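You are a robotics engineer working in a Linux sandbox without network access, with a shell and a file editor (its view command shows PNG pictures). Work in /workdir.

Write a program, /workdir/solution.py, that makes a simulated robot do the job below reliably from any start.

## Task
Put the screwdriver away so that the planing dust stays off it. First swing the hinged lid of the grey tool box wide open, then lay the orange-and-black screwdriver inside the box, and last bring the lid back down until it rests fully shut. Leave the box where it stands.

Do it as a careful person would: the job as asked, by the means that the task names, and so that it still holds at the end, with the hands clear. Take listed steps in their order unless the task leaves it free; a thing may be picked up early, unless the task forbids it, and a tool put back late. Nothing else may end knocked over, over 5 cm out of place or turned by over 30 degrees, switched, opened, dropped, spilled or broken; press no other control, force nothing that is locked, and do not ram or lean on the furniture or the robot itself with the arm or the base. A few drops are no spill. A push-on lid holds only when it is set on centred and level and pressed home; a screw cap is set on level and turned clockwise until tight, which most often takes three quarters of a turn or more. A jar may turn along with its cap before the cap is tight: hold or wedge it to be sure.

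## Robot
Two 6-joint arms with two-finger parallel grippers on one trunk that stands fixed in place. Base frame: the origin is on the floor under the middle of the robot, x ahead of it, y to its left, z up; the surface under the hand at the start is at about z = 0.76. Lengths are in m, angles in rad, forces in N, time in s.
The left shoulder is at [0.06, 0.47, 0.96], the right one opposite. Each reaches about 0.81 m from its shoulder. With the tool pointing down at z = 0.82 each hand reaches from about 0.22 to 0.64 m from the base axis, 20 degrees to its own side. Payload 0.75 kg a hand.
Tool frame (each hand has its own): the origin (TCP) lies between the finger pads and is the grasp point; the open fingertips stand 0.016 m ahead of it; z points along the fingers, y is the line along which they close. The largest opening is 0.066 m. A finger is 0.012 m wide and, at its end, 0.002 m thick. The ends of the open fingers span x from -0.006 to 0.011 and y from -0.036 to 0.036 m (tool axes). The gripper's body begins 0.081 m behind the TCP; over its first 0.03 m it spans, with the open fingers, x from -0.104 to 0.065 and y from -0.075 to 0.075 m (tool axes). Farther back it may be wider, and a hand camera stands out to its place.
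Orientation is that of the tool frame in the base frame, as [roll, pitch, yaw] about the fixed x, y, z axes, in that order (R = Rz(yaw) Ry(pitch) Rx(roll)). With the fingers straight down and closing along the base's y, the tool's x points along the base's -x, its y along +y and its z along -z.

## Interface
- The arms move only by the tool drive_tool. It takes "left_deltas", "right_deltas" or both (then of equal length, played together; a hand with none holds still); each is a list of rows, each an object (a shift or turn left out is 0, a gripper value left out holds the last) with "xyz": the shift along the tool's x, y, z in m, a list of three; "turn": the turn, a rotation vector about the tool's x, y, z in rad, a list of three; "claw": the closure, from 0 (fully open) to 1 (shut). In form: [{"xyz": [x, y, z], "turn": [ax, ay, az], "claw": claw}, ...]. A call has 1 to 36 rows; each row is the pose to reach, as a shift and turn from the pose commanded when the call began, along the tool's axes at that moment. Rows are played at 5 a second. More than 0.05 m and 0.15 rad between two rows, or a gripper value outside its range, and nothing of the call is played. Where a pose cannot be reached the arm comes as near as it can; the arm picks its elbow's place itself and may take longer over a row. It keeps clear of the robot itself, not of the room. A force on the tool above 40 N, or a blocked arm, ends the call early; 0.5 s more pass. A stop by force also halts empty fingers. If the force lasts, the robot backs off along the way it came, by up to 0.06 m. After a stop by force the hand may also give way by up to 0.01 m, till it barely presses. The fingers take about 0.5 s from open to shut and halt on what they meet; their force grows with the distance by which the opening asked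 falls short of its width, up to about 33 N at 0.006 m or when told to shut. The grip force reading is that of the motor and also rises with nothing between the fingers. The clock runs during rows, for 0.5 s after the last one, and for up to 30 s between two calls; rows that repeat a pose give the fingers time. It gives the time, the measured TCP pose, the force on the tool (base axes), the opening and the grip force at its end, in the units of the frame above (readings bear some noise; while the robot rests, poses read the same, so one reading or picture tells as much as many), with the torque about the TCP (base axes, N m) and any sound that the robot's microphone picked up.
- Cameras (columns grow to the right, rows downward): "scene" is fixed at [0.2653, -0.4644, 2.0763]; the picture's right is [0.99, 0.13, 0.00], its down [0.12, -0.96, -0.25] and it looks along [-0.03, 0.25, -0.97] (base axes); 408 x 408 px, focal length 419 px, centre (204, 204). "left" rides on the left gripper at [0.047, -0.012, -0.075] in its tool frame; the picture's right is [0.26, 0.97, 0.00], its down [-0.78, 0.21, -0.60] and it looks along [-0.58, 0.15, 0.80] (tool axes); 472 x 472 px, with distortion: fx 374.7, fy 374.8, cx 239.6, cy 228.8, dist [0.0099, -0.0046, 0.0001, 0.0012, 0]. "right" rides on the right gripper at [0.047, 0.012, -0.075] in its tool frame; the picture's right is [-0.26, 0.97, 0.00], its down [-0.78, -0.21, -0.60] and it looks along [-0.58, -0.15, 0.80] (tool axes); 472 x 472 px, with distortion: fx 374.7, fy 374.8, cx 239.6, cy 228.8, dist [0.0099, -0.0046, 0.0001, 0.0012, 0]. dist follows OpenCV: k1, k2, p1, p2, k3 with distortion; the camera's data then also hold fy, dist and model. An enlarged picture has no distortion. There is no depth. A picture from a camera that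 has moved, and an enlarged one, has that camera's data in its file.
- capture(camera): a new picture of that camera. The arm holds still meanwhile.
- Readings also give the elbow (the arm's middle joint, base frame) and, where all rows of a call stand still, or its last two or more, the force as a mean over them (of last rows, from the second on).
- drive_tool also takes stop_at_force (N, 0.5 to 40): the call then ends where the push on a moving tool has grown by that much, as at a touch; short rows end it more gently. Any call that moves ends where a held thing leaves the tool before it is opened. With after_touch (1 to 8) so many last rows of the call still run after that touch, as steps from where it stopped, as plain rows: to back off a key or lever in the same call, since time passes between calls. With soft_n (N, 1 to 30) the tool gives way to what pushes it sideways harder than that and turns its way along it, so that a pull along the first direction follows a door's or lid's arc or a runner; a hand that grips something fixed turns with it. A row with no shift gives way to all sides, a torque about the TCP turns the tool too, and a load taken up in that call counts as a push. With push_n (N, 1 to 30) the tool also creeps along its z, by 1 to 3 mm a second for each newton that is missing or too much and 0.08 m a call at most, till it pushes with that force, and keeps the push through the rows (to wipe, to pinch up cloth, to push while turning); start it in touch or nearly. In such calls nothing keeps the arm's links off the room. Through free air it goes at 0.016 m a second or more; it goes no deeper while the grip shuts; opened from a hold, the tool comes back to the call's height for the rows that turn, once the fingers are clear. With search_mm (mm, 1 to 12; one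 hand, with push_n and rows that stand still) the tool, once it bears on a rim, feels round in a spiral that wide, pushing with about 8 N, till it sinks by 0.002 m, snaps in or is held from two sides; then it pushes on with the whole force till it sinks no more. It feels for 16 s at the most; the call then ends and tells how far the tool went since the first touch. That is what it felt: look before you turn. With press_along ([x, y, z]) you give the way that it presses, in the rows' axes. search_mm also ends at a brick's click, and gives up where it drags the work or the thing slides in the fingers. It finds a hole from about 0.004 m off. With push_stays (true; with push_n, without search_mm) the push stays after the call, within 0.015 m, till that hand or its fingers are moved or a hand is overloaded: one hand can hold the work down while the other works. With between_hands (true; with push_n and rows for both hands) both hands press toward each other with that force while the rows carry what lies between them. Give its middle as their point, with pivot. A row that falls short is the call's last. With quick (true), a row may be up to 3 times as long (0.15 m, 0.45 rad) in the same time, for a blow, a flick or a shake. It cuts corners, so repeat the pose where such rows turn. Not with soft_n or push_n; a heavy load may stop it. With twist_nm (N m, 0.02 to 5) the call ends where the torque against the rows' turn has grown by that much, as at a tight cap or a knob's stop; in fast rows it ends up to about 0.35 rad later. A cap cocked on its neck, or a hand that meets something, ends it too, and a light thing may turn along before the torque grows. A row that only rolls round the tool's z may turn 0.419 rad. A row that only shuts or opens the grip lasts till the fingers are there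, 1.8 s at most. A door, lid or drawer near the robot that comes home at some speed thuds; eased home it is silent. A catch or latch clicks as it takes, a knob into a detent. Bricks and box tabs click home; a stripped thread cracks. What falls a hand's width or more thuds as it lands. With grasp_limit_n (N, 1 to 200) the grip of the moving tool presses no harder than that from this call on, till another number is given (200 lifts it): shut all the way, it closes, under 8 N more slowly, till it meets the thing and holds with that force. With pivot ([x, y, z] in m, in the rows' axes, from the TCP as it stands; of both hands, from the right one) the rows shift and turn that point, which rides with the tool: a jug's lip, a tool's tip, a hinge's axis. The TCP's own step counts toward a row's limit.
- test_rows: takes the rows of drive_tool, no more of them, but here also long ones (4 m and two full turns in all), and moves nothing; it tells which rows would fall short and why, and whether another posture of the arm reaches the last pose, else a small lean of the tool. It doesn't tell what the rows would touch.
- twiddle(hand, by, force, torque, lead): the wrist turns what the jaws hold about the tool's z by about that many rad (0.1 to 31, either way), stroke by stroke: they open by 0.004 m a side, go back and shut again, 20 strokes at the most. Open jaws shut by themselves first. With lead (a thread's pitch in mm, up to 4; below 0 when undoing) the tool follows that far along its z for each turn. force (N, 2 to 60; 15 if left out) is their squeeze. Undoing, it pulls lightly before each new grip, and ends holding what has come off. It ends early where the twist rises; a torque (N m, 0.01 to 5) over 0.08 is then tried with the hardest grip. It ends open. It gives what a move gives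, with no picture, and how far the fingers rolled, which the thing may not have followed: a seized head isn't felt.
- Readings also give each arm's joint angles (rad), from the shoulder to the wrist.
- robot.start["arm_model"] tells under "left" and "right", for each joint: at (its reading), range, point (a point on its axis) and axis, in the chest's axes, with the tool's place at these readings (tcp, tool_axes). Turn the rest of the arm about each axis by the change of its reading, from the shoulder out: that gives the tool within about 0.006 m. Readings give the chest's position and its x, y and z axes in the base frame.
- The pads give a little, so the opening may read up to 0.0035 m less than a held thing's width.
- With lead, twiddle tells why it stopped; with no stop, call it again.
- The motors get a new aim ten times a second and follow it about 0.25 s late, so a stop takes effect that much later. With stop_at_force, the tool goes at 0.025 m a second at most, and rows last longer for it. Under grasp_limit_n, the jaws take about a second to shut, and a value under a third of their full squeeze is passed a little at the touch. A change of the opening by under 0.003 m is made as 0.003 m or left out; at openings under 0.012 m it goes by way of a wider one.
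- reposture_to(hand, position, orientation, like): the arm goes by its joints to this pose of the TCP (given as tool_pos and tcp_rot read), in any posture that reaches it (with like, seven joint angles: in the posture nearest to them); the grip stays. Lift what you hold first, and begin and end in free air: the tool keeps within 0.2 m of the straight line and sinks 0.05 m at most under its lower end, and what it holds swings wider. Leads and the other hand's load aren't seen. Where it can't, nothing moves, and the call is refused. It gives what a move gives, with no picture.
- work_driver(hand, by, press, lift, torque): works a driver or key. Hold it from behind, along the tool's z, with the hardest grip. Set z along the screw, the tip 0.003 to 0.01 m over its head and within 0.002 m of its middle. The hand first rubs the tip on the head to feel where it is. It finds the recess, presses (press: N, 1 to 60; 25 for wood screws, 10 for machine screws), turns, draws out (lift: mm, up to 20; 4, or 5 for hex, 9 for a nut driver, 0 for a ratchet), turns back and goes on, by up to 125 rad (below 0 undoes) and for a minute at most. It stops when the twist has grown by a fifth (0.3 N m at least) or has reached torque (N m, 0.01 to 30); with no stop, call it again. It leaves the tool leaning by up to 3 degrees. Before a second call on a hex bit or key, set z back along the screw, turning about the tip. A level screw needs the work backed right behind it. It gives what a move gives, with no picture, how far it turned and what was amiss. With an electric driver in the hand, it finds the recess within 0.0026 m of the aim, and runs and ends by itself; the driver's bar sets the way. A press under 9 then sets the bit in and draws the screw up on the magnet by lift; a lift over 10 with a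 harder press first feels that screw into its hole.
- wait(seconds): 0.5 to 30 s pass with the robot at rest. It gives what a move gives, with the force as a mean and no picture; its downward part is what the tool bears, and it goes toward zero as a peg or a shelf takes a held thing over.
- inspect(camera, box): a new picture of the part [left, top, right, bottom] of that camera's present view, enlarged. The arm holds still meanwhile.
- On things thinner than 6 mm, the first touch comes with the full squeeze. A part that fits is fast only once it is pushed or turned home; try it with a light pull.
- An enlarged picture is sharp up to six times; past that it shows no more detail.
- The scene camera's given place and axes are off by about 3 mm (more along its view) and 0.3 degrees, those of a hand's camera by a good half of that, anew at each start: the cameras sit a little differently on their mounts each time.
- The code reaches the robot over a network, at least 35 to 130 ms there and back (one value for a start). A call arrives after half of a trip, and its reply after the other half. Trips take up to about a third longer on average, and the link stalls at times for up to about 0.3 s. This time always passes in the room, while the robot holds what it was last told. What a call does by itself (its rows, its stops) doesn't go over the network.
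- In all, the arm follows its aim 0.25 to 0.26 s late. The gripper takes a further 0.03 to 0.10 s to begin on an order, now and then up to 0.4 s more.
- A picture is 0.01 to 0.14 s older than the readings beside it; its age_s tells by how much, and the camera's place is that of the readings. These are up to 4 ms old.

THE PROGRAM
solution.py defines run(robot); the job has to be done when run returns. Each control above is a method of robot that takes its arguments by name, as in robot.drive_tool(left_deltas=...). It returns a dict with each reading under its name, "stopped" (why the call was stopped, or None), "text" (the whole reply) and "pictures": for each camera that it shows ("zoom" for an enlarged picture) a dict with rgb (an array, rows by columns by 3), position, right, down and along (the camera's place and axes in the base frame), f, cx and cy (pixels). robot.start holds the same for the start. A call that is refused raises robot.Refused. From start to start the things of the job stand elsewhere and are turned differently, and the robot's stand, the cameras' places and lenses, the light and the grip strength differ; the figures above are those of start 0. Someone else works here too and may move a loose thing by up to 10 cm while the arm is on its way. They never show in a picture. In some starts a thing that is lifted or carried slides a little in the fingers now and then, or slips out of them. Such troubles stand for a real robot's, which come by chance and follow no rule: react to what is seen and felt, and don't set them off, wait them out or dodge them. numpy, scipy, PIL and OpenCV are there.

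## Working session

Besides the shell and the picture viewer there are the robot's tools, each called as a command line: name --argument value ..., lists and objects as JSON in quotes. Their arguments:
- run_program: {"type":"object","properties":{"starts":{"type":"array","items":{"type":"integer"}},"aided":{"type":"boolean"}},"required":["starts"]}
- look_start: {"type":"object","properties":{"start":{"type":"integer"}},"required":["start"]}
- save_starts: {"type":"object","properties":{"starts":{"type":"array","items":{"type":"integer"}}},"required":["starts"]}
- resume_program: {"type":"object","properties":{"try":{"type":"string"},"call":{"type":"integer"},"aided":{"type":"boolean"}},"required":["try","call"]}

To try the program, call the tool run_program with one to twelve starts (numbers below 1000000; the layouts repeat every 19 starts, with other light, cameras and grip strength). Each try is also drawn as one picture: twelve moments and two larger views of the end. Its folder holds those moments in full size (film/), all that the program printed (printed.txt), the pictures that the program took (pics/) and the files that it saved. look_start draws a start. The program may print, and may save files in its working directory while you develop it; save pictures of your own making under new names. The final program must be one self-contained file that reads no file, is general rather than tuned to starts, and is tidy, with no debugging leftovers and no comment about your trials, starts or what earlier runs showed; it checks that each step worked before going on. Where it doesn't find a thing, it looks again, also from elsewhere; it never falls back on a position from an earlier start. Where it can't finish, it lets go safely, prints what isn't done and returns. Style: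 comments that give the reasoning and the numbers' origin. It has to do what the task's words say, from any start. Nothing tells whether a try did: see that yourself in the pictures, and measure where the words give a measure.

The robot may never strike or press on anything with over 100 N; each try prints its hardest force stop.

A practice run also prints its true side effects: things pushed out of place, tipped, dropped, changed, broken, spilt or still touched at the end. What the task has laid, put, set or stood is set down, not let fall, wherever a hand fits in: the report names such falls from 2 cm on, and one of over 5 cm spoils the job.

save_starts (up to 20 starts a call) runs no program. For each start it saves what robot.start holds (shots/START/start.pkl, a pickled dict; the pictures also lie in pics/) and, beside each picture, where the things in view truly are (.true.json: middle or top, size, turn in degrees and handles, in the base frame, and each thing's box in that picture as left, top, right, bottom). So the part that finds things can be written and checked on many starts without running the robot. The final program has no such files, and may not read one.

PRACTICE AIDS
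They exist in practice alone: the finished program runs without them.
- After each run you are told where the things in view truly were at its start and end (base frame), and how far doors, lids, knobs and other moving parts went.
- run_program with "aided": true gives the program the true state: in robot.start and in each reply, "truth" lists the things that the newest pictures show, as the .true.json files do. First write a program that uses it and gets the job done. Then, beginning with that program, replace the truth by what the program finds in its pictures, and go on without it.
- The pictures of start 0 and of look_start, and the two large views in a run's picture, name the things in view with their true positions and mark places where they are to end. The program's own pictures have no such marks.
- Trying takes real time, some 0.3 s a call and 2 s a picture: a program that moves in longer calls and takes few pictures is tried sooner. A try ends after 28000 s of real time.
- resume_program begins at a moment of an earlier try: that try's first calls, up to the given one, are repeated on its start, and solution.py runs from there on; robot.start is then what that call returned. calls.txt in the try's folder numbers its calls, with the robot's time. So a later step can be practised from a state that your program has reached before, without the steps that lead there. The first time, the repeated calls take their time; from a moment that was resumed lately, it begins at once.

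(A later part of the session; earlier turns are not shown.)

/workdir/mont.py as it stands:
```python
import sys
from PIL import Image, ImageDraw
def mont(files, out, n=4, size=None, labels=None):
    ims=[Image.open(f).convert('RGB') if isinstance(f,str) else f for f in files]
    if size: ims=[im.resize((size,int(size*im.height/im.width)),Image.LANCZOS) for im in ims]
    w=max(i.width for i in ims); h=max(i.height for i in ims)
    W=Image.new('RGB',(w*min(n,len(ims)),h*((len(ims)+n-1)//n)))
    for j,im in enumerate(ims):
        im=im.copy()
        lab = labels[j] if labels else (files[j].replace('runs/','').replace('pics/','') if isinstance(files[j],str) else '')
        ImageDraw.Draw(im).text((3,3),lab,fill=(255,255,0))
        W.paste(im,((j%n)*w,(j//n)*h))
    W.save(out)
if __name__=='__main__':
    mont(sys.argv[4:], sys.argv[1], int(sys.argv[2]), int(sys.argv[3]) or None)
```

```bash
cd /workdir && cat src/c_box.py src/d_driver.py src/z_dev.py
```

```text
# ---------------------------------------------------------------- seeing the box

# The box frame has its origin on the table under the box's middle, x toward the hinge, y to the
# robot's left. All sizes of the box are measured from pictures of it.
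HALF_WIDTH, HALF_LENGTH = 0.1038, 0.2
FLOOR_Z, RIM_Z, LID_Z = 0.003, 0.124, 0.179
HINGE = vec(0.106, 0, RIM_Z)
WIDE_OPEN = 105    # degrees, at the hinge's stop


def on_lid(point, degrees):
    """Where a point of the shut lid is when the lid stands open by that angle."""
    return HINGE + (point - HINGE) @ about_y(degrees).T


class BoxEdges:
    """Points, 4 mm apart, on the straight edges that the box shows in a picture."""

    def __init__(self):
        self.rows = []
        wide, long, front = HALF_WIDTH, HALF_LENGTH, (-1, 0, 0)
        for y, z, weight in ((0.0922, 0.128, 2), (0.1322, 0.128, 2)):    # latch plates on the lid
            self.add(True, (-0.1083, y, z), (-0.1083, y, 0.1417), front, weight)
        self.add(True, (-0.1083, 0.095, 0.1437), (-0.1083, 0.129, 0.1437), front)
        for y in (0.0894, 0.1352):                                       # and on the body
            self.add(False, (-0.1078, y, 0.096), (-0.1078, y, 0.114), front, 2)
        self.add(False, (-0.1078, 0.092, 0.0938), (-0.1078, 0.132, 0.0938), front)
        for y, z in ((0.156, 0.105), (0.1443, 0.105), (0.1314, 0.085), (0.1194, 0.085)):    # ribs
            self.add(False, (-0.1047, y, 0.015), (-0.1055, y, z), front, 0.4, facing=0.4)
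        self.add(False, (-0.1057, 0.146, 0.1067), (-0.1057, 0.154, 0.1067), front, facing=0.4)
        # The tab, a rounded bar that is lighter than the lid.
        self.add(True, (-0.1056, 0.002, 0.1295), (-0.1056, 0.027, 0.1295), (-0.5, 0, -1), 1.5,
                 radius=0.0042, lighter=(0.5, 0, 1), facing=0.2)
        self.add(True, (-wide, 0.002, 0.1337), (-wide, 0.027, 0.1337), (-1, 0, 1),
                 lighter=(-1, 0, -1), facing=0.7)
        self.add(True, (-0.1056, 0.0306, 0.128), (-0.1056, 0.0306, 0.131), (-0.5, 1, 0), 2,
                 radius=0.0042, lighter=(0, -1, 0), facing=0.6)
        # The lid's rim, lighter than what lies under it.
        for near, far in ((0.04, 0.08), (0.145, 0.18)):
            self.add(True, (-wide, near, RIM_Z), (-wide, far, RIM_Z), front, 1.5, lighter=UP)
        self.add(True, (-0.08, long, RIM_Z), (0.08, long, RIM_Z), (0, 1, 0), lighter=UP)
        # The body's foot, darker than the table.
        self.add(False, (-0.0976, 0.002, FLOOR_Z), (-0.0976, 0.11, FLOOR_Z), front, 0.5, lighter=-UP)
        self.add(False, (-0.08, 0.1941, FLOOR_Z), (0.08, 0.1941, FLOOR_Z), (0, 1, 0), 0.5, lighter=-UP)
        for y in (0.0998, 0.1806):                                       # panels on the lid
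            self.add(True, (-0.054, y, 0.1811), (0.054, y, 0.1811), UP, facing=0.15)
        self.add(True, (-0.075, 0.1851, 0.1658), (0.075, 0.1851, 0.1658), (0, 1, 1), radius=0.0132)
        for side in (-1, 1):
            self.add(True, (side * 0.065, 0.11, 0.1811), (side * 0.065, 0.17, 0.1811), UP, facing=0.15)
            self.add(True, (side * 0.0889, 0.002, 0.1658), (side * 0.0889, 0.175, 0.1658),
                     (side, 0, 1), 0.7, radius=0.0132)
            self.add(True, (side * 0.0894, 0.1856, 0.128), (side * 0.0877, 0.1839, 0.165),
                     (side, 1, 0), radius=0.0144)
            self.add(False, (side * 0.0832, 0.1797, 0.01), (side * 0.0894, 0.1856, 0.118),
                     (side, 1, 0), 0.7, radius=0.0144)
        # Rims that show only while the lid is off them.
        first_rim = len(self.rows)
        for side in (-1, 1):
            self.add(False, (side * 0.103, 0.002, 0.123), (side * 0.103, 0.18, 0.123), UP, 0.7, facing=-1)
        self.add(False, (-0.085, 0.199, 0.123), (0.085, 0.199, 0.123), UP, facing=-1)
        self.add(True, (-0.103, 0.002, RIM_Z), (-0.103, 0.18, RIM_Z), (1, 0, 0), 0.7, facing=-0.12)
        self.add(True, (-0.085, 0.199, RIM_Z), (0.085, 0.199, RIM_Z), (0, -1, 0), facing=-0.12)
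        (self.lid, self.points, self.along, self.outward, self.lighter, self.weight, self.radius,
         self.facing) = (np.array(column) for column in zip(*self.rows))
        self.rim = np.arange(len(self.rows)) >= first_rim

    def add(self, lid, begin, end, outward, weight=1.0, radius=0.0, lighter=(0, 0, 0), facing=None):
        """An edge of the box's left half, and its mirror image. A sharp edge shows when `outward`
        points at the camera by more than the cosine `facing`. A rounded one is given by its axis
        and shows as an outline, where that lies so near to `outward`."""
        begin, end = vec(*begin), vec(*end)
        facing = facing or (0.72 if radius else 0.12)
        for mirror in (vec(1, 1, 1), vec(1, -1, 1)):
            for point in np.linspace(begin, end, max(2, int(np.linalg.norm(end - begin) / 0.004))):
                self.rows.append((lid, point * mirror, unit(end - begin) * mirror,
                                  unit(vec(*outward)) * mirror, lighter * mirror, weight, radius, facing))

    def seen_from(self, eye, degrees):
        """Index, place, direction and lighter side of the points that show from `eye`."""
        swing = about_y(degrees)
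        points = np.where(self.lid[:, None], on_lid(self.points, degrees), self.points)
        along, outward, lighter = (np.where(self.lid[:, None], v @ swing.T, v)
                                   for v in (self.along, self.outward, self.lighter))
        sight = eye - points
        square = sight - along * np.sum(sight * along, 1, keepdims=True)
        sine = np.minimum(self.radius / np.linalg.norm(square, axis=1), 0.9)[:, None]
        aside = unit(np.cross(along, square))
        aside *= np.sign(np.sum(aside * outward, 1, keepdims=True))
        normal = aside * np.sqrt(1 - sine ** 2) + unit(square) * sine
        points = points + normal * self.radius[:, None]
        shows = np.sum(np.where(self.radius[:, None] > 0, normal, unit(sight)) * outward, 1) > self.facing
        if degrees < 1.5:
            shows &= ~self.rim
        shows &= ~self.walled_off(eye, points, 0.008, RIM_Z)
        shows &= ~self.walled_off(on_lid(eye, -degrees), on_lid(points, -degrees), LID_Z - 0.005, RIM_Z)
        index = np.flatnonzero(shows)
        return index, points[index], along[index], lighter[index] * (degrees < 60)

    @staticmethod
    def walled_off(eye, points, closed_z, open_z):
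        """Which points lie behind a wall of the shell that is closed at one height and open at the
        other. The shell is taken some millimetres too small, so that it spares its own edges."""
        corners = np.array([[-0.096, -0.192, closed_z], [0.096, 0.192, open_z]])
        cuts = (corners[:, None] - eye) / (points - eye + 1e-12)
        enter, leave = cuts.min(0).max(1), cuts.max(0).min(1)
        mouth = cuts[1, :, 2]
        return (enter < leave) & (leave > 0) & (((enter < 1) & (enter != mouth))
                                                | ((leave < 1) & (leave != mouth)))


BOX_EDGES = BoxEdges()


class Photo:
    """A picture without its lens distortion, and the camera's pose in the base frame."""

    def __init__(self, picture):
        self.focal = vec(picture["f"], picture.get("fy", picture["f"]))
        self.centre = vec(picture["cx"], picture["cy"]) - 0.5
        self.rgb = picture["rgb"]
        if "dist" in picture:
            lens = np.r_[np.c_[np.diag(self.focal), self.centre], [[0, 0, 1]]]
            self.rgb = cv2.undistort(self.rgb, lens, np.array(picture["dist"]))
        self.pos = np.array(picture["position"])
        self.rot = Rotation.from_matrix(
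            np.column_stack([picture["right"], picture["down"], picture["along"]])).as_matrix()

    def pixels(self, local):
        """Columns and rows of points that are given in the camera's axes."""
        return self.centre + self.focal * local[..., :2] / np.maximum(local[..., 2:], 1e-3)

    def rays(self, pixels):
        """Directions of sight in the base frame, each of length 1 along the camera's axis."""
        flat = (pixels - self.centre) / self.focal
        return np.concatenate([flat, np.ones_like(flat[..., :1])], -1) @ self.rot.T


def finger_mask(hand):
    """Where the open or nearly open fingers stand in their own camera's picture."""
    inward = (2 * JAW - hand.gap) * 2000    # px; each jaw moves 4 px a millimetre
    near = [(0, 92), (120 + inward, 92 + inward / 3), (124 + inward, 140 + inward / 3),
            (0, 320 + 4 * inward)]
    far = [(342 - inward, 195), (356 - inward, 155), (480, 207), (480, 472), (390 - 2 * inward, 472)]
    mask = np.zeros((472, 480), np.uint8)
    cv2.fillPoly(mask, [np.int32(near), np.int32(far)], 1)
    mask = cv2.dilate(mask, np.ones((13, 13)))
    return (mask if hand.side == "left" else mask[:, ::-1])[:, :472] > 0


class BoxFit:
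    """Fits the box's edges to those of a picture.

    The state has seven numbers: the camera's shift and its turn about `pivot`, both in the box
    frame and counted from the believed pose, and the lid's angle in degrees. `spread` tells how far
    the first six may be off, and keeps the fit in place where the picture leaves it open."""

    def __init__(self, photo, box_pos, box_rot, pivot, spread, hidden=False):
        self.photo, self.pivot, self.spread = photo, pivot, spread
        self.eye, self.axes = box_rot.T @ (photo.pos - box_pos), box_rot.T @ photo.rot
        self.hidden = np.pad(np.zeros(np.subtract(photo.rgb.shape[:2], 8), bool), 4,
                             constant_values=True) | hidden
        # In the logarithm an edge is as strong in the shade as in the sun.
        shade = np.log(photo.rgb.mean(2, dtype=np.float32) + 15)
        self.slopes = {blur: np.dstack([ndimage.gaussian_filter(shade, blur, order)
                                        for order in ((0, 1), (1, 0))])
                       * np.float32(blur ** 0.5) * ~self.hidden[..., None] for blur in (1.2, 2.5)}

    def leeway(self, believed):
        """A shut lid is held at its angle; any other may be some degrees off."""
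        return np.r_[self.spread, 3 if believed[6] else 0.01]

    def camera(self, state):
        spin = turn(state[3:6])
        return self.pivot + spin @ (self.eye - self.pivot) + state[:3], spin @ self.axes

    def edges(self, state):
        """The edge points as this state shows them: pixels, normals (toward the lighter side where
        that is known), whether it is known, weights, and how the pixels move with the state."""
        eye, axes = self.camera(state)
        index, points, along, lighter = BOX_EDGES.seen_from(eye, state[6])
        local = (points - eye) @ axes
        pixels = self.photo.pixels(local)
        keep = (local[:, 2] > 0.03) & (np.abs(pixels - self.photo.centre).max(1) < 330)
        index, points, along, lighter, local, pixels = (
            v[keep] for v in (index, points, along, lighter, local, pixels))

        def drift(motion):
            return (self.photo.pixels(local + 1e-5 * motion @ axes) - pixels) / 1e-5

        tangent = drift(along)
        normal = unit(tangent + 1e-9) @ [[0, 1], [-1, 0]]
        normal[np.sum(drift(lighter) * normal, 1) < 0] *= -1
        weight = BOX_EDGES.weight[index] * np.clip(np.linalg.norm(tangent, axis=1) / 2000, 0.15, 1.5)
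        swing = np.cross([0, np.radians(1), 0], points - HINGE) * BOX_EDGES.lid[index, None]
        motions = [*-np.eye(3), *(np.cross(points - self.pivot - state[:3], axis) for axis in np.eye(3)),
                   swing]
        return pixels, normal, lighter.any(1), weight, np.stack([drift(m) for m in motions], -1)

    def match(self, state, reach, blur):
        """For each point in view the offset, within `reach` px along its normal, of the picture's
        edge and that edge's clearness from 0 to 1; then the weights and the Jacobian."""
        pixels, normal, sided, weight, moves = self.edges(state)
        column, row = np.clip(pixels, 0, np.subtract(self.hidden.shape[::-1], 1)).astype(int).T
        pixels, normal, sided, weight, moves = (v[~self.hidden[row, column]]
                                                for v in (pixels, normal, sided, weight, moves))
        tangent, offsets = normal @ [[0, -1], [1, 0]], np.linspace(-reach, reach, 17)
        probes = pixels[:, None] + normal[:, None] * offsets[:, None]
        slope = np.zeros(probes.shape)
        for slide in (-3, 0, 3) if len(probes) else ():
            slope += cv2.remap(self.slopes[blur], np.float32(probes + slide * tangent[:, None]), None,
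                               cv2.INTER_LINEAR) / 3
        across = np.sum(slope * normal[:, None], 2)
        strength = np.where(sided[:, None], across, np.abs(across))
        strength = np.maximum(strength - np.abs(np.sum(slope * tangent[:, None], 2)), 0)
        best = np.argmax(strength * np.exp(-0.7 * (offsets / reach) ** 2), 1)
        strength = strength[np.arange(len(best)), best]
        clear = strength / (strength + 0.015) * (best > 0) * (best < 16)
        return offsets[best], clear, weight, np.einsum("pi,pij->pj", normal, moves)

    def refine(self, state, believed, reach=14):
        """The fit next to `state`, as (score, share of the edges found, state)."""
        leeway = self.leeway(believed)
        for reach in np.minimum((14, 9, 6, 4, 3, 3), reach):
            offset, clear, weight, jacobian = self.match(state, reach, 2.5 if reach > 4 else 1.2)
            step = np.zeros(7)
            for _ in range(4):
                trust = weight * (2 * clear / reach) ** 2 / (1 + (3 * (offset - jacobian @ step) / reach) ** 2)
                step = np.linalg.solve(jacobian.T @ (jacobian * trust[:, None]) + np.diag(leeway ** -2),
                                       jacobian.T @ (trust * offset) - (state - believed) / leeway ** 2)
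            state = state + step
        offset, clear, weight, _ = self.match(state, 3, 1.2)
        found = weight @ (clear * np.exp(-0.5 * (offset / 1.5) ** 2))
        # Texture alone gives a point about 0.15; ten points' worth of doubt spoils a fit on scraps.
        score = found - 0.15 * weight.sum() - 0.5 * np.sum(((state - believed) / leeway) ** 2)
        return score, found / (weight.sum() + 5), state

    def search(self, starts, believed, cell):
        """The best fit around any of these states. Each is first slid over the picture, by up to 14
        cells of `cell` px, on maps of the edges that run in each of 24 directions."""
        maps = []
        for angle in np.arange(24) * np.pi / 12:
            across, lengthwise = np.moveaxis(self.slopes[2.5 if cell > 2 else 1.2] @ about_z(np.degrees(angle))[:2, :2], 2, 0)
            strength = np.maximum(across - 1.5 * np.abs(lengthwise), 0)
            clear = cv2.dilate(strength / (strength + 0.02), np.ones((2 * cell + 1, 2 * cell + 1)))
            maps.append(np.pad(np.where(self.hidden, 0.15, clear)[::cell, ::cell], 30, constant_values=0.15))
        maps = np.float32(maps)
        maps = np.concatenate([0.85 * np.maximum(maps, np.roll(maps, 12, 0)), maps]) - 0.15
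        slides, rated = np.arange(-14, 15, 2), []
        for state in starts:
            pixels, normal, sided, weight, moves = self.edges(state)
            way = np.rint(np.arctan2(normal[:, 1], normal[:, 0]) * 12 / np.pi).astype(int) % 24 + 24 * sided
            column, row = np.clip(np.rint(pixels / cell).astype(int) + 30, 14, maps.shape[1] - 15).T
            scores = np.tensordot(weight, maps[way[:, None, None], row[:, None, None] + slides[:, None],
                                               column[:, None, None] + slides], 1)
            slide = slides[list(np.unravel_index(scores.argmax(), scores.shape))][::-1] * cell
            gain = np.tensordot(weight, moves[..., :3], 1) / (weight.sum() + 1e-9) * self.spread[:3]
            state = state + np.r_[np.linalg.pinv(gain) @ slide * self.spread[:3], 0, 0, 0, 0]
            rated.append((scores.max() - 0.5 * np.sum(((state - believed) / self.leeway(believed)) ** 2), state))
        rated.sort(key=lambda entry: -entry[0])
        return max((self.refine(state, believed, 5 * cell) for _, state in rated[:25]), key=lambda fit: fit[0])


# ---------------------------------------------------------------- seeing the screwdriver

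# The handle's two orange parts as (place along the axis, radius), measured from pictures. Places
# count from the middle of the black grip toward the tip.
BUTT = [(-0.045, 0.002), (-0.0439, 0.008), (-0.0412, 0.0132), (-0.0369, 0.0161), (-0.0282, 0.0159)]
COLLAR = [(0.0343, 0.0121), (0.0509, 0.0133), (0.0557, 0.0108), (0.0581, 0.005)]
AXIS_Z = 0.015       # of the lying handle above what it lies on
ORANGE_SPAN = 0.082    # between the middles of butt and collar
COMPASS = np.array([[np.cos(a), np.sin(a)] for a in np.arange(16) * np.pi / 8])


def lathe(profile):
    """Points and normals of the surface that a profile sweeps about the x axis."""
    place, radius = np.array(profile).T
    ring = np.array([[0, np.cos(a), np.sin(a)] for a in np.arange(48) * np.pi / 24])
    slope = np.stack([-np.gradient(radius), np.gradient(place)], 1)
    points = place[:, None, None] * vec(1, 0, 0) + radius[:, None, None] * ring
    normals = unit(slope[:, :1, None] * vec(1, 0, 0) + slope[:, 1:, None] * ring)
    return points.reshape(-1, 3), normals.reshape(-1, 3)


ORANGE_PARTS = lathe(BUTT), lathe(COLLAR)


def orange_pairs(photo, level, slack):
    """Pairs of orange patches that have about the size and spacing of butt and collar if they lie
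    at this height. Each patch is given as its pixels and its middle in the base frame."""
    red, green, blue = np.moveaxis(cv2.GaussianBlur(np.float32(photo.rgb), (0, 0), 0.7) + 8, 2, 0)
    # The logarithm of red over blue is about 1.0 on the handle and 0.2 on the brown table; the
    # picture's median takes out the camera's colour cast. Sunlit wood is yellower than the handle.
    hue = np.log(red / blue)
    labels, _ = ndimage.label((hue > np.clip(np.median(hue), 0, 0.3) + 0.42) & (green < 0.7 * red))
    patches = []
    for label, window in enumerate(ndimage.find_objects(labels), 1):
        # The handle tints the wood beside it, but faintly.
        glow = (red - blue)[window] * (labels[window] == label)
        parts, _ = ndimage.label(glow > 0.42 * np.percentile(glow[glow > 0], 90))
        pixels = np.argwhere(parts == np.bincount(parts.ravel())[1:].argmax() + 1)
        pixels = (pixels + [window[0].start, window[1].start])[:, ::-1]
        ray = photo.rays(pixels.mean(0))
        depth = (level - photo.pos[2]) / ray[2]
        area = len(pixels) * (depth / photo.focal[0]) ** 2    # about 500 mm2 for either part
        if depth > 0 and 1.2e-4 < area < 16e-4:
            patches.append((pixels, photo.pos + depth * ray))
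    return [(one, other) for one in patches for other in patches
            if abs(np.linalg.norm(one[1] - other[1]) / ORANGE_SPAN - 1) < slack]


def fit_screwdriver(photo, level, doubt):
    """The middle of the grip and the handle's axes (x toward the tip) in the base frame, or None.
    The outlines of butt and collar are fitted to the orange patches, taken both ways round. The
    axis is believed to lie at the height `level`, give or take `doubt`; the size tells the rest."""
    fits = []
    for patches in orange_pairs(photo, level, 0.15 + 12 * doubt):
        butt, collar = patches[0][1], patches[1][1]
        scale = np.linalg.norm(butt - photo.pos) / photo.focal[0]    # m a pixel
        reaches = [pixels @ COMPASS.T for pixels, _ in patches]
        # Where the picture's border cuts a patch, its outline says nothing.
        ends = np.concatenate([pixels[reach.argmax(0)] for (pixels, _), reach in zip(patches, reaches)])
        whole = (ends.min(1) > 3) & np.all(ends < np.subtract(photo.rgb.shape[1::-1], 4), 1)
        outline = np.concatenate([reach.max(0) + 0.4 for reach in reaches])

        def misses(pose):
            axes, drawn = about_z(pose[3]) @ about_y(pose[4]), []
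            for points, normals in ORANGE_PARTS:
                sight = pose[:3] + points @ axes.T - photo.pos
                facing = np.sum(sight * (normals @ axes.T), 1) < 0
                drawn.append((photo.pixels(sight[facing] @ photo.rot) @ COMPASS.T).max(0))
            # In mm. Lying on its tip, the handle slopes by some degrees.
            return np.r_[((np.concatenate(drawn) - outline) * scale * 1000)[whole],
                         (pose[2] - level) / doubt, pose[4] / 3]

        guess = np.r_[0.56 * butt + 0.44 * collar, heading(collar - butt), 0]
        fit = optimize.least_squares(misses, guess, loss="soft_l1", x_scale=[0.003] * 3 + [3, 3], max_nfev=30)
        if whole.sum() >= 20:
            fits.append((np.mean(np.abs(fit.fun)), fit.x))
    miss, pose = min(fits, key=lambda fit: fit[0], default=(np.inf, None))
    return (pose[:3], about_z(pose[3])) if miss < 1.6 else None




import pickle, traceback
np.set_printoptions(precision=4, suppress=True, linewidth=250)
import builtins
DEV = open('dev.txt', 'w')
def say(*a): builtins.print(*a); builtins.print(*a, file=DEV, flush=True)
def note(*a): builtins.print(*a, file=DEV, flush=True)
RAW = {}; LOG = []; TRUTH = {}; FITS = []; PULL = [None]
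_call = Rig.call
def _logged(self, control, **kw):
    r = _call(self, control, **kw)
    for t in r.get('truth') or []: TRUTH[t['name']] = t
    import sys
    f = sys._getframe(1); st = []
    while f: st.append(f.f_code.co_name); f = f.f_back
    st = [s for s in st if s not in ('drive', 'go', 'shift', 'reach', 'photo', 'grip', '<module>', 'wrapped', 'both', '_logged')][:2]
    LOG.append((control, kw, r, dict(box=(self.box_pos, self.box_rot), where=st, **{h.side: (h.error_pos, h.error_rot, h.aim_pos, h.aim_rot) for h in (self.left, self.right)})))
    s = ''
    if control in ('drive_tool', 'reposture_to') and self.box_pos is not None:
        for h in (self.left, self.right):
            if h.side + '_deltas' in kw or kw.get('hand') == h.side:
                s += ' %s %s lag %s F %s g%.1f' % (h.side[0], (h.pos * 1000).round().astype(int), ((h.aim_pos - h.read_pos) * 1000).round().astype(int), np.round(h.reading('force')).astype(int), h.gap * 1000)
        b, l, d = (TRUTH.get(n) for n in ('tool box', 'tool box lid', 'cross screwdriver'))
        if b and l: s += ' | box %s %d t%d lid %.1f' % (b['centre'][:2], b['yaw'], b['tilt'], l['now'])
        if d and any('screw' in x or 'set_' in x for x in st): s += ' sd %s y%d t%d' % ((self.box_rot.T @ (np.array(d['handles'][0]) - self.box_pos) * 1000).round().astype(int), d['yaw'], d['tilt'])
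        note(len(LOG), st[0] + s)
        if st[0] == 'pull_catch' and l and 'left_deltas' in kw:
            if l['now'] > 1 and PULL[0]: say('POP after Fz', PULL[0], 'lid', l['now'], 'gap', self.left.gap); PULL[0] = None
            elif l['now'] < 1: PULL[0] = self.left.reading('force')[2]
    if r.get('stopped') or 'out of reach' in r['text']: note('   !!', len(LOG), (r['stopped'] or [l for l in r['text'].split('\n') if 'out of reach' in l][0])[:200])
    for l in r['text'].split('\n'):
        if any(w in l for w in ('sound', 'hear', 'click', 'thud')): note('   ))', len(LOG), l[:120])
    return r
Rig.call = _logged
_refine = BoxFit.refine
def _r(self, *a, **k):
    out = _refine(self, *a, **k); FITS.append(out); return out
BoxFit.refine = _r
def _wrap(name, show):
    fn = RAW[name] = globals()[name]
    def wrapped(*a, **k):
        FITS.clear(); out = fn(*a, **k); note('   ..', len(LOG), name, show(out, *a)); return out
    globals()[name] = wrapped
def _fit(out, *a):
    sc, sh, x = max(FITS, key=lambda f: f[0]); l = TRUTH.get('tool box lid')
    return 'score %.0f share %.2f %s %s lid %.1f (%s)' % (sc, sh, (x[:3] * 1000).round(1), np.degrees(x[3:6]).round(1), x[6], l and l['now'])
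_wrap('sight', _fit); _wrap('locate_box', _fit)
for _n in ('screwdriver_from_above', 'screwdriver_from_hand'): _wrap(_n, lambda o, *a: o and ((o[0] * 1000).round(1), round(heading(o[1][:, 0]))))
_wrap('plan_grasp', lambda o, *a: o)
print = say
_run = run
def run(robot):
    for t in robot.start.get('truth') or []: TRUTH[t['name']] = t
    try: _run(robot)
    except SystemExit: pass
    except Exception: traceback.print_exc(); print(traceback.format_exc())
    finally: pickle.dump([('start', {}, robot.start, {})] + LOG, open('log.pkl', 'wb'))
```

```bash
cd /workdir; cat exp24.py; cat dev.py
```

```text
def _run(robot):
    rig = Rig(robot); left, right = rig.left, rig.right
    locate_box(rig)
    see_end(left, 0)
    rot = side_on(-90, 8) @ about_z(180)
    pos = vec(-0.08, HALF_LENGTH, 0.1) - rot[:, 2] * TIP
    left.go(pos + [0, 0.04, 0.02], rot); look(left, [0])
    left.reach(pos + [0, 0.001, 0], rot, within=0.002, claw=SHUT, step=0.008)
    hold_rot = end_rot(rig)
    come_to_see(right, vec(-0.07, -0.286, 0.145), hold_rot, vec(0, -0.01, 0.17), [0])
    S = [1]
    def lid(): return TRUTH['tool box lid']['now']
    def show(tag):
        tip = right.pos + right.rot @ vec(0, S[0] * right.gap / 2, TIP); e = right.rot[:, 0]
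        say(tag, (tip * 1000).round(1), 'F', np.round(right.reading('force')), 'Ty', right.reading('wrist_torque')[1], 'edge %.1f %.1f' % tuple(np.degrees(np.arcsin(e[1:]))), lid())
    def squeeze(d, dz=0): return rig.drive({left: left.aim_by([0, -d, 0]), right: right.aim_by([0, d, dz])}, step=0.003)
    def approach(rot, side, z0):
        S[0] = side
        pos = vec(-0.086, -HALF_LENGTH, z0) - rot @ vec(0, side * JAW, TIP)
        right.go(pos + [0, -0.03, 0.03], rot, claw=OPEN); look(right, [0], wide=True)
        right.go(pos + [0, -0.02, 0.008], rot, step=0.01); look(right, [0])
        right.go(pos + [0, -0.006, 0], rot, step=0.005)
        right.go(pos + [0, -0.004, 0], rot, step=0.005)
    def twist(deg):
        tipv = vec(0, S[0] * JAW, TIP)
        r = rig.box_rot @ about_y(deg) @ rig.box_rot.T @ right.aim_rot
        return rig.drive({right: (right.aim_pos + right.aim_rot @ tipv - r @ tipv, r)}, step=0.003)
    for name, pitch, side in (('upper30', 30, 1), ('upper18', 18, 1), ('lower20', 20, -1)):
        say('---', name)
        approach(side_on(90, pitch), side, 0.127)
        right.shift([0, 0.007, 0], step=0.003); show('touch')
        for k in range(6):
            z = right.pos[2]
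            right.shift([0, 0, -0.003], step=0.003); show('down')
            if right.pos[2] > z - 0.001 and k > 1: break
        squeeze(0.004, 0.003); show('sq')
        for k in range(7):
            if not twist(3): break
            show('tw')
            if lid() > 1: return
        rig.drive({left: left.aim_by([0, 0.004, 0]), right: right.aim_by([0, -0.04, 0])}, step=0.008)
import pickle, glob, sys, time, types
exec(''.join(open(f'/workdir/src/{n}.py').read() for n in ('a_head','b_arm','c_box')))
import os
for n in ('d_driver','e_job'):
    if os.path.exists(f'/workdir/src/{n}.py'): exec(open(f'/workdir/src/{n}.py').read())
from PIL import Image
from mont import mont
np.set_printoptions(precision=3, suppress=True, linewidth=220)
def load(run): return pickle.load(open(f'/workdir/runs/{run}/log.pkl','rb'))
def scene_runs(): return sorted([g[5:] for g in glob.glob('runs/008_*')+glob.glob('runs/009_*')],key=lambda s:int(s.split('start')[1]))
LAY=pickle.load(open('/workdir/layouts.pkl','rb'))
def tr(r,name):
    for t in r.get('truth') or []:
        if t['name']==name: return t
def draw(fit,state,k=1.0):
    im=cv2.resize((255*(fit.photo.rgb/255.)**.6).astype('uint8'),None,fx=k,fy=k)
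    px=fit.edges(state)[0]; c,r=np.clip(px,0,np.subtract(fit.hidden.shape[::-1],1)).astype(int).T; px=px[~fit.hidden[r,c]]
    off,cl,w,_=fit.match(state,3,1.2)
    for u,o in zip(px,cl*np.exp(-.5*(off/1.5)**2)): cv2.circle(im,tuple(int(round(a)) for a in (u+.5)*k-.5),1,(0,255,0) if o>.25 else (255,0,0),-1)
    return Image.fromarray(im)
def walk(run):
    """yields (i, control, kw, merged readings, state, next state)"""
    L=load(run); R={}; T={}
    for i,(c,kw,r,st) in enumerate(L):
        R.update(r)
        for t in r.get('truth') or []: T[t['name']]=t
        yield i,c,kw,dict(R,truth=list(T.values())),st,(L[i+1][3] if i+1<len(L) else st)
```

```bash
cd /workdir && ls runs | tail -30; for s in 4 16 15; do echo == $s; grep -n -E "pinch_lid|sight" runs/035_start$s/dev.txt | head -40 | cut -c1-200; done
```

```text
024_start8
025_start8
026_start0
026_start10
026_start8
027_start0
027_start10
027_start8
028_start0
029_start1
030_start6
031_start2
032_start2
033_start2
034_start2
035_start11
035_start12
035_start13
035_start14
035_start15
035_start16
035_start2
035_start3
035_start4
035_start5
035_start7
035_start9
036_start2
037_start2
038_start2
== 4
4:   .. 4 sight score 60 share 0.61 [  8.4 -22.8  -0.3] [-2.8 -1.6  9. ] lid 1.7 (-0.0)
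7:   .. 7 sight score 47 share 0.76 [-18.1 -12.4   7.8] [-3.5 -1.1  0.1] lid -0.0 (-0.0)
9:   .. 9 sight score 32 share 0.54 [-0.4  1.7 -0.6] [-0.6  1.8 -0.1] lid -0.0 (-0.0)
11:11 pinch_lid l [-150  -20  177] lag [2 0 5] F [-1 -5  0] g66.0 | box [0.357, 0.16] -84 t0 lid -0.0
12:   .. 12 sight score 48 share 0.65 [ 0.  -6.5 -1.5] [ 0.1 -0.1 -0.5] lid 0.0 (-0.0)
13:13 pinch_lid l [-129  -19  168] lag [1 1 4] F [-2 -7  1] g66.0 | box [0.357, 0.16] -84 t0 lid -0.0
14:   .. 14 sight score 88 share 0.72 [ 0.9 -0.  -1. ] [-0.2 -0.3 -0.4] lid 0.0 (-0.0)
15:15 pinch_lid l [-128  -17  159] lag [0 0 1] F [0 2 6] g66.0 | box [0.357, 0.16] -84 t0 lid -0.0
16:   .. 16 sight score 96 share 0.69 [-0.9 -0.2  0.3] [-0.1 -0.1  0. ] lid 0.0 (-0.0)
17:17 pinch_lid l [-129  -16  154] lag [ 0 -3  2] F [ 1 10  6] g66.0 | box [0.357, 0.16] -84 t0 lid -0.0
18:   .. 18 sight score 84 share 0.60 [-1.8 -1.4 -1.4] [-0.3 -0.5  0.8] lid 0.0 (-0.0)
19:19 pinch_lid l [-117  -19  151] lag [4 0 4] F [-7 -6  1] g65.8 | box [0.358, 0.161] -84 t0 lid -0.0
20:   .. 20 sight score 82 share 0.60 [ 0.   0.4 -0.2] [ 0.1 -0.1 -0.2] lid 0.0 (-0.0)
21:21 pinch_lid l [-114  -20  150] lag [5 1 4] F [-6 -7  1] g65.8 | box [0.361, 0.16] -84 t0 lid -0.0
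22:   .. 22 sight score 84 share 0.62 [-3.5  1.2 -0.1] [-0.  -0.  -0.3] lid 0.0 (-0.0)
23:23 pinch_lid l [-113  -19  151] lag [5 2 4] F [-7 -5  0] g66.0 | box [0.365, 0.161] -83 t0 lid -0.0
24:   .. 24 sight score 100 share 0.71 [-2.2  1.2  1. ] [ 0.4  0.5 -1. ] lid -0.0 (-0.0)
25:25 pinch_lid l [-114  -18  154] lag [4 2 2] F [-4  0  6] g54.6 | box [0.367, 0.161] -83 t0 lid -0.0
30:   .. 30 sight score 86 share 0.73 [-6.   2.3 -8.7] [ 0.  -2.4  0. ] lid 0.0 (0.1)
== 16
4:   .. 4 sight score 53 share 0.77 [-2.4 -4.7 -1.7] [ 0.8  0.1 -0.2] lid 0.0 (-0.0)
7:   .. 7 sight score 83 share 0.77 [-6.5 15.9 -0. ] [1.6 2.5 4.2] lid 0.2 (-0.0)
9:   .. 9 sight score 44 share 0.69 [0.4 0.9 0.7] [-1.2  0.3  0.1] lid -0.0 (-0.0)
11:11 pinch_lid l [-151  -18  182] lag [ 2 -1  5] F [-1  4  5] g66.0 | box [0.373, 0.025] -90 t0 lid -0.0
12:   .. 12 sight score 53 share 0.71 [ 0.2  3.8 -3.6] [-0.  -0.6  0.4] lid 0.0 (-0.0)
13:13 pinch_lid l [-129  -17  168] lag [ 2 -1  3] F [-3 -2  6] g66.0 | box [0.373, 0.025] -90 t0 lid -0.0
14:   .. 14 sight score 85 share 0.73 [ 5.7 -0.6 -2.2] [-0.5 -0.1 -1.2] lid 0.0 (-0.0)
15:15 pinch_lid l [-126  -17  153] lag [-1 -2  6] F [ 2 14  4] g66.0 | box [0.373, 0.025] -90 t0 lid -0.0
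16:   .. 16 sight score 98 share 0.68 [-1.5 -0.2 -0.3] [-0.2 -0.3  0.4] lid 0.0 (-0.0)
17:17 pinch_lid l [-118  -17  152] lag [ 4 -3  6] F [-6  8  4] g66.0 | box [0.373, 0.025] -90 t0 lid -0.0
18:   .. 18 sight score 95 share 0.67 [-0.2 -1.  -0.5] [-0.1 -0.5  0.1] lid 0.0 (-0.0)
19:19 pinch_lid l [-116  -19  151] lag [ 7 -1  6] F [-6  9  5] g66.0 | box [0.376, 0.024] -90 t0 lid -0.0
20:   .. 20 sight score 94 share 0.67 [-2.6  1.6  0.3] [ 0.   0.2 -0.4] lid 0.0 (-0.0)
21:21 pinch_lid l [-114  -19  152] lag [8 0 6] F [-5  8  4] g66.0 | box [0.38, 0.024] -89 t0 lid -0.0
22:   .. 22 sight score 93 share 0.67 [-4.3  2.1  0.3] [-0.   0.3 -0.4] lid 0.0 (-0.0)
23:23 pinch_lid l [-112  -16  152] lag [ 8 -1  6] F [-6  6  4] g66.0 | box [0.386, 0.024] -89 t0 lid -0.0
24:   .. 24 sight score 94 share 0.68 [-6.1 -0.4 -0. ] [-0.  -0.1 -0.1] lid 0.0 (-0.0)
25:25 pinch_lid l [-117  -18  155] lag [7 0 4] F [-6  7  5] g55.8 | box [0.389, 0.024] -89 t0 lid -0.0
== 15
4:   .. 4 sight score 63 share 0.67 [ 2.6 -4.4 13.5] [1.2 0.  1. ] lid 1.6 (-0.0)
7:   .. 7 sight score 71 share 0.77 [-0.1 -4.1 -5.7] [0.  2.3 1.2] lid 0.0 (-0.0)
9:   .. 9 sight score 38 share 0.62 [ 2.4  1.9 -2.6] [-0.  -0.3  0.2] lid 0.0 (-0.0)
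11:11 pinch_lid l [-150  -19  180] lag [0 0 2] F [-2 -4  3] g66.0 | box [0.323, 0.171] -86 t0 lid -0.0
12:   .. 12 sight score 51 share 0.70 [ 2.9 -0.4 -1.7] [-0.2 -0.1 -0.4] lid -0.0 (-0.0)
13:13 pinch_lid l [-131  -18  169] lag [1 0 1] F [-1 -2  5] g66.0 | box [0.323, 0.171] -86 t0 lid -0.0
14:   .. 14 sight score 90 share 0.76 [-0.6  2.4 -0. ] [-0.3 -0.2 -0.1] lid -0.0 (-0.0)
15:15 pinch_lid l [-127  -14  154] lag [ 0 -4  2] F [0 8 5] g66.0 | box [0.323, 0.171] -86 t0 lid -0.0
16:   .. 16 sight score 105 share 0.72 [-0.9  0.5 -0.2] [-0.1  0.   0.3] lid 0.0 (-0.0)
17:17 pinch_lid l [-114  -16  153] lag [ 1 -1  3] F [ 0 -3  3] g66.0 | box [0.323, 0.171] -86 t0 lid -0.0
18:   .. 18 sight score 104 share 0.74 [0.8 0.1 0.3] [ 0.1 -0.  -0.2] lid 0.0 (-0.0)
19:19 pinch_lid l [-113  -17  155] lag [ 0 -1  1] F [-1 -1  6] g53.0 | box [0.323, 0.171] -85 t0 lid -0.0
```

```bash
cd /workdir && cat runs/036_start2/printed.txt | head -120 | cut -c1-160; cat exp20.py
```

```text
---- seam30
seam30 0.004 free tip [ -84.3 -204.7  132.7] lag [2.5 2.8 4.5] F [-7.5, -5.5, 4.1] pitch 30.0 [0.364, 0.057] -0.0
seam30 0.004 pressed tip [ -82.  -201.8  133.2] lag [0.1 7.5 3.7] F [-7.2, -14.9, 5.3] pitch 29.8 [0.364, 0.058] -0.0
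seam30 0.004 0 tip [ -81.  -201.7  129.9] lag [-0.6  7.4  4. ] F [-7.9, -16.9, 6.3] pitch 29.9 [0.364, 0.058] -0.0
seam30 0.004 1 tip [ -80.3 -201.8  125.8] lag [-1.3  7.4  4.9] F [-8.4, -16.6, 7.6] pitch 30.1 [0.364, 0.058] -0.0
seam30 0.004 2 tip [ -80.3 -201.7  124.6] lag [-1.5  7.4  3.1] F [-4.2, -14.3, 6.8] pitch 30.2 [0.364, 0.059] -0.0
seam30 0.004 3 tip [ -80.4 -201.6  119.9] lag [-1.4  7.3  4.8] F [-6.0, -14.2, 7.8] pitch 30.2 [0.364, 0.059] 0.0
seam30 0.004 4 tip [ -80.1 -201.3  119.8] lag [-1.9  7.   2.2] F [-6.0, -16.2, 11.8] pitch 29.9 [0.364, 0.059] 0.0
seam30 0.004 5 tip [ -77.8 -201.5  119.7] lag [-3.9  7.  -0.5] F [-5.5, -14.8, 13.3] pitch 29.6 [0.364, 0.059] -0.0
seam30 0.004 6 tip [ -77.1 -201.4  119.9] lag [-4.6  6.7 -3.3] F [-7.3, -21.0, 17.1] pitch 29.1 [0.364, 0.059] -0.0
seam30 0.004 7 tip [ -76.5 -201.1  119.4] lag [-5.3  6.2 -5.7] F [-6.3, -22.0, 20.5] pitch 28.8 [0.365, 0.06] -0.0
seam30 0.004 8 tip [ -76.3 -201.2  119.5] lag [-5.6  6.1 -8.5] F [-10.2, -23.7, 23.1] pitch 28.4 [0.365, 0.06] -0.0
seam30 0.004 9 tip [ -76.1 -201.2  119.4] lag [ -6.    6.  -11.3] F [-11.5, -25.2, 27.4] pitch 28.1 [0.365, 0.06] -0.0
seam30 0.004 10 tip [ -75.9 -201.2  119.6] lag [0. 0. 0.] F [1.8, -2.2, 1.6] pitch 27.8 [0.365, 0.06] -0.0
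---- seam10
seam10 0.004 free tip [ -85.3 -203.9  133.2] lag [ 0.3  1.4 -3.9] F [-6.6, -5.0, 7.7] pitch 10.1 [0.365, 0.06] -0.0
seam10 0.004 pressed tip [ -83.5 -199.9  132.9] lag [-1.7  5.2 -3.6] F [-9.2, -17.5, 8.4] pitch 10.1 [0.366, 0.062] -0.0
seam10 0.004 0 tip [ -83.3 -199.7  132.7] lag [-2.2  4.9 -6.4] F [-11.0, -17.5, 14.6] pitch 9.9 [0.366, 0.062] -0.0
seam10 0.004 1 tip [ -83.  -199.6  132.7] lag [-2.5  4.5 -9.2] F [-10.6, -19.0, 17.3] pitch 9.3 [0.366, 0.062] -0.0
seam10 0.004 2 tip [ -82.8 -199.5  132.7] lag [ -2.9   4.2 -12. ] F [-11.2, -17.5, 18.7] pitch 9.0 [0.366, 0.062] -0.0
seam10 0.004 3 tip [ -81.6 -200.   127.6] lag [ -4.    4.6 -10. ] F [-9.1, -16.7, 16.1] pitch 9.1 [0.366, 0.062] -0.0
seam10 0.004 4 tip [ -81.  -200.2  124.3] lag [-4.5  4.9 -9.7] F [-11.0, -18.0, 16.9] pitch 9.2 [0.366, 0.062] -0.0
seam10 0.004 5 tip [ -80.8 -200.2  124.1] lag [ -4.8   4.6 -12.4] F [-10.6, -19.4, 20.2] pitch 8.8 [0.366, 0.062] -0.0
seam10 0.004 6 tip [ -80.2 -200.1  122.9] lag [ -5.6   4.3 -14.1] F [-10.7, -17.7, 23.4] pitch 8.5 [0.367, 0.063] -0.0
seam10 0.004 7 tip [ -79.6 -200.   114. ] lag [-5.4  4.6 -8.4] F [-6.5, -13.6, 11.3] pitch 9.2 [0.367, 0.063] -0.0
seam10 0.004 8 tip [ -79.7 -199.9  110.2] lag [-5.2  4.6 -7.7] F [-7.5, -15.9, 14.1] pitch 9.5 [0.367, 0.063] -0.0
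seam10 0.004 9 tip [ -80.2 -199.8  106.2] lag [-4.7  4.6 -6.8] F [-5.9, -14.7, 14.7] pitch 9.6 [0.367, 0.063] -0.0
seam10 0.004 10 tip [ -80.3 -199.5  103.1] lag [-4.6  4.3 -6.7] F [-6.5, -13.6, 13.4] pitch 9.6 [0.367, 0.063] -0.0
seam10 0.004 11 tip [ -80.2 -199.4  100.4] lag [-4.8  4.2 -7. ] F [-6.7, -12.7, 12.4] pitch 9.6 [0.367, 0.063] -0.0
---- shut8
shut8 0.008 free tip [ -84.5 -203.   112.8] lag [ 0.6 -0.7 -4.2] F [-7.3, -3.6, 5.5] pitch 7.8 [0.367, 0.062] -0.0
shut8 0.008 pressed tip [ -80.6 -199.9  111.9] lag [-3.8  7.9 -3.3] F [-10.8, -24.7, 11.1] pitch 7.8 [0.369, 0.064] -0.0
shut8 0.008 0 tip [ -79.  -199.5  109.8] lag [-5.3  7.4 -7.1] F [-10.2, -23.5, 16.1] pitch 7.5 [0.369, 0.065] -0.0
shut8 0.008 1 tip [ -77.9 -199.2  103.1] lag [-6.3  7.  -6.4] F [-6.2, -19.1, 13.8] pitch 7.4 [0.369, 0.065] -0.0
shut8 0.008 2 tip [ -78.2 -199.1   97.2] lag [-6.   6.9 -6.5] F [-7.6, -18.5, 14.4] pitch 7.4 [0.369, 0.065] -0.0
shut8 0.008 3 tip [ -78.  -198.9   91.6] lag [-6.2  6.7 -6.9] F [-6.5, -19.4, 15.3] pitch 7.4 [0.369, 0.065] -0.0
shut8 0.008 4 tip [ -78.2 -198.9   85.2] lag [-6.   6.7 -6.5] F [-8.0, -17.9, 14.0] pitch 7.5 [0.369, 0.065] -0.0
shut8 0.018 free tip [ -83.2 -203.2  113.1] lag [ 0.  -0.3 -3.8] F [-3.2, -3.3, 5.3] pitch 7.7 [0.369, 0.063] -0.0
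shut8 0.018 pressed tip [ -73.3 -200.   110.7] lag [0. 0. 0.] F [4.1, 1.3, -1.2] pitch 8.3 [0.376, 0.07] -0.0
---- pad
pad 0.008 free tip [ -84.9 -204.4  111.8] lag [ 1.8  3.4 -4.4] F [-8.3, -8.6, 2.9] pitch 36.8 [0.376, 0.07] -0.0
pad 0.008 pressed tip [ -80.3 -203.   104.8] lag [-3.8 12.5  2.6] F [-6.8, -23.9, 2.8] pitch 37.9 [0.376, 0.07] -0.0
pad 0.008 0 tip [ -78.5 -202.7   99.2] lag [-5.8 11.9  2.1] F [-3.9, -21.5, 4.8] pitch 38.0 [0.376, 0.071] -0.0
pad 0.008 1 tip [ -76.8 -202.2   92.9] lag [-7.3 11.1  2.5] F [-3.6, -19.1, 4.4] pitch 38.0 [0.376, 0.071] -0.0
pad 0.008 2 tip [ -75.7 -202.2   88.7] lag [-8.3 11.   0.8] F [-0.6, -14.7, 5.8] pitch 38.1 [0.376, 0.071] -0.0
pad 0.008 3 tip [ -74.3 -202.1   83.5] lag [-9.6 10.7 -0. ] F [2.0, -14.3, 7.4] pitch 38.1 [0.376, 0.071] -0.0
pad 0.008 4 tip [ -74.2 -202.    77. ] lag [-9.7 10.6  0.5] F [3.8, -14.5, 6.2] pitch 38.1 [0.376, 0.071] -0.0
pad 0.018 free tip [ -84.9 -204.6  111.1] lag [ 2.8  3.6 -3.1] F [-7.2, -10.3, 4.3] pitch 36.7 [0.376, 0.07] -0.0
pad 0.018 pressed tip [ -73.8 -202.3  100.8] lag [-10.   20.3   7.3] F [-7.8, -36.0, 4.2] pitch 38.5 [0.376, 0.072] -0.0
pad 0.018 0 tip [ -72.8 -201.5   97.1] lag [-11.1  19.3   4.9] F [-5.2, -33.3, 6.5] pitch 38.6 [0.377, 0.073] -0.0
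pad 0.018 1 tip [ -71.3 -200.9   91.3] lag [-12.4  18.5   4.8] F [-4.1, -31.7, 6.9] pitch 38.6 [0.378, 0.073] -0.0
pad 0.018 2 tip [ -69.8 -200.5   87.2] lag [-13.8  18.    3. ] F [-3.3, -29.3, 10.2] pitch 38.5 [0.378, 0.074] -0.0
pad 0.018 3 tip [ -68.9 -200.4   80.3] lag [-14.6  17.8   3.9] F [0.8, -23.3, 9.3] pitch 38.6 [0.378, 0.074] -0.0
pad 0.018 4 tip [ -69.  -200.2   75.9] lag [-14.4  17.7   2.3] F [0.7, -25.9, 11.2] pitch 38.4 [0.378, 0.074] -0.0

def rel(rig, tag, lid=0):
    left = rig.left
    st = _sight(left, [np.r_[G[0] - left.pos, 0, 0, 0, 0]], False)
    if st is None: print('  no fit'); return
    p, R = left.pos + st[:3], turn(st[3:6]) @ left.rot
    g = left.gap / 2
    lo, hi = p + R @ vec(0, -g, TIP), p + R @ vec(0, g, TIP)
    z = R[:, 2]; zr = left.rot[:, 2]
    print('   REL', tag, 'lower', (lo * 1000).round(1), 'upper', (hi * 1000).round(1), 'pitch %.1f yaw %.1f' % (-np.degrees(np.arcsin(z[2])), heading(z)), '(read %.1f %.1f)' % (-np.degrees(np.arcsin(zr[2])), heading(zr)), 'grip', left.reading('gripper_force'), 'T', left.reading('wrist_torque'), 'Bpitch %.1f yaw %.1f' % (-np.degrees(np.arcsin(rig.right.rot[2, 2])), heading(rig.right.rot[:, 2])))
G = [None]
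def pull_catch(rig, grip_pos, harder):
    left, right = rig.left, rig.right; G[0] = grip_pos
    def both(a, b): return rig.drive({left: left.aim_by(a), right: right.aim_by(b)}, step=0.003)
    rel(rig, 'pinched')
    dx = -0.6 if harder else 0
    both([0, 0, 0.008], [dx * 0.011, 0.011, -0.001]); rel(rig, 'half')
    both([0, 0, 0.008], [dx * 0.011, 0.011, -0.002]); rel(rig, 'full')
    for pull in range(14):
        ok = both([0, 0, 0.004], [dx * 0.0007, 0.0007, -0.0015 if pull < 4 else -0.0005])
        if left.gap < 0.05 or not ok: break
        if TRUTH['tool box lid']['now'] > 1: print('POP'); raise SystemExit
        rel(rig, 'pull %d' % pull)
    raise Unfinished('x')
_sight = RAW['sight']
```

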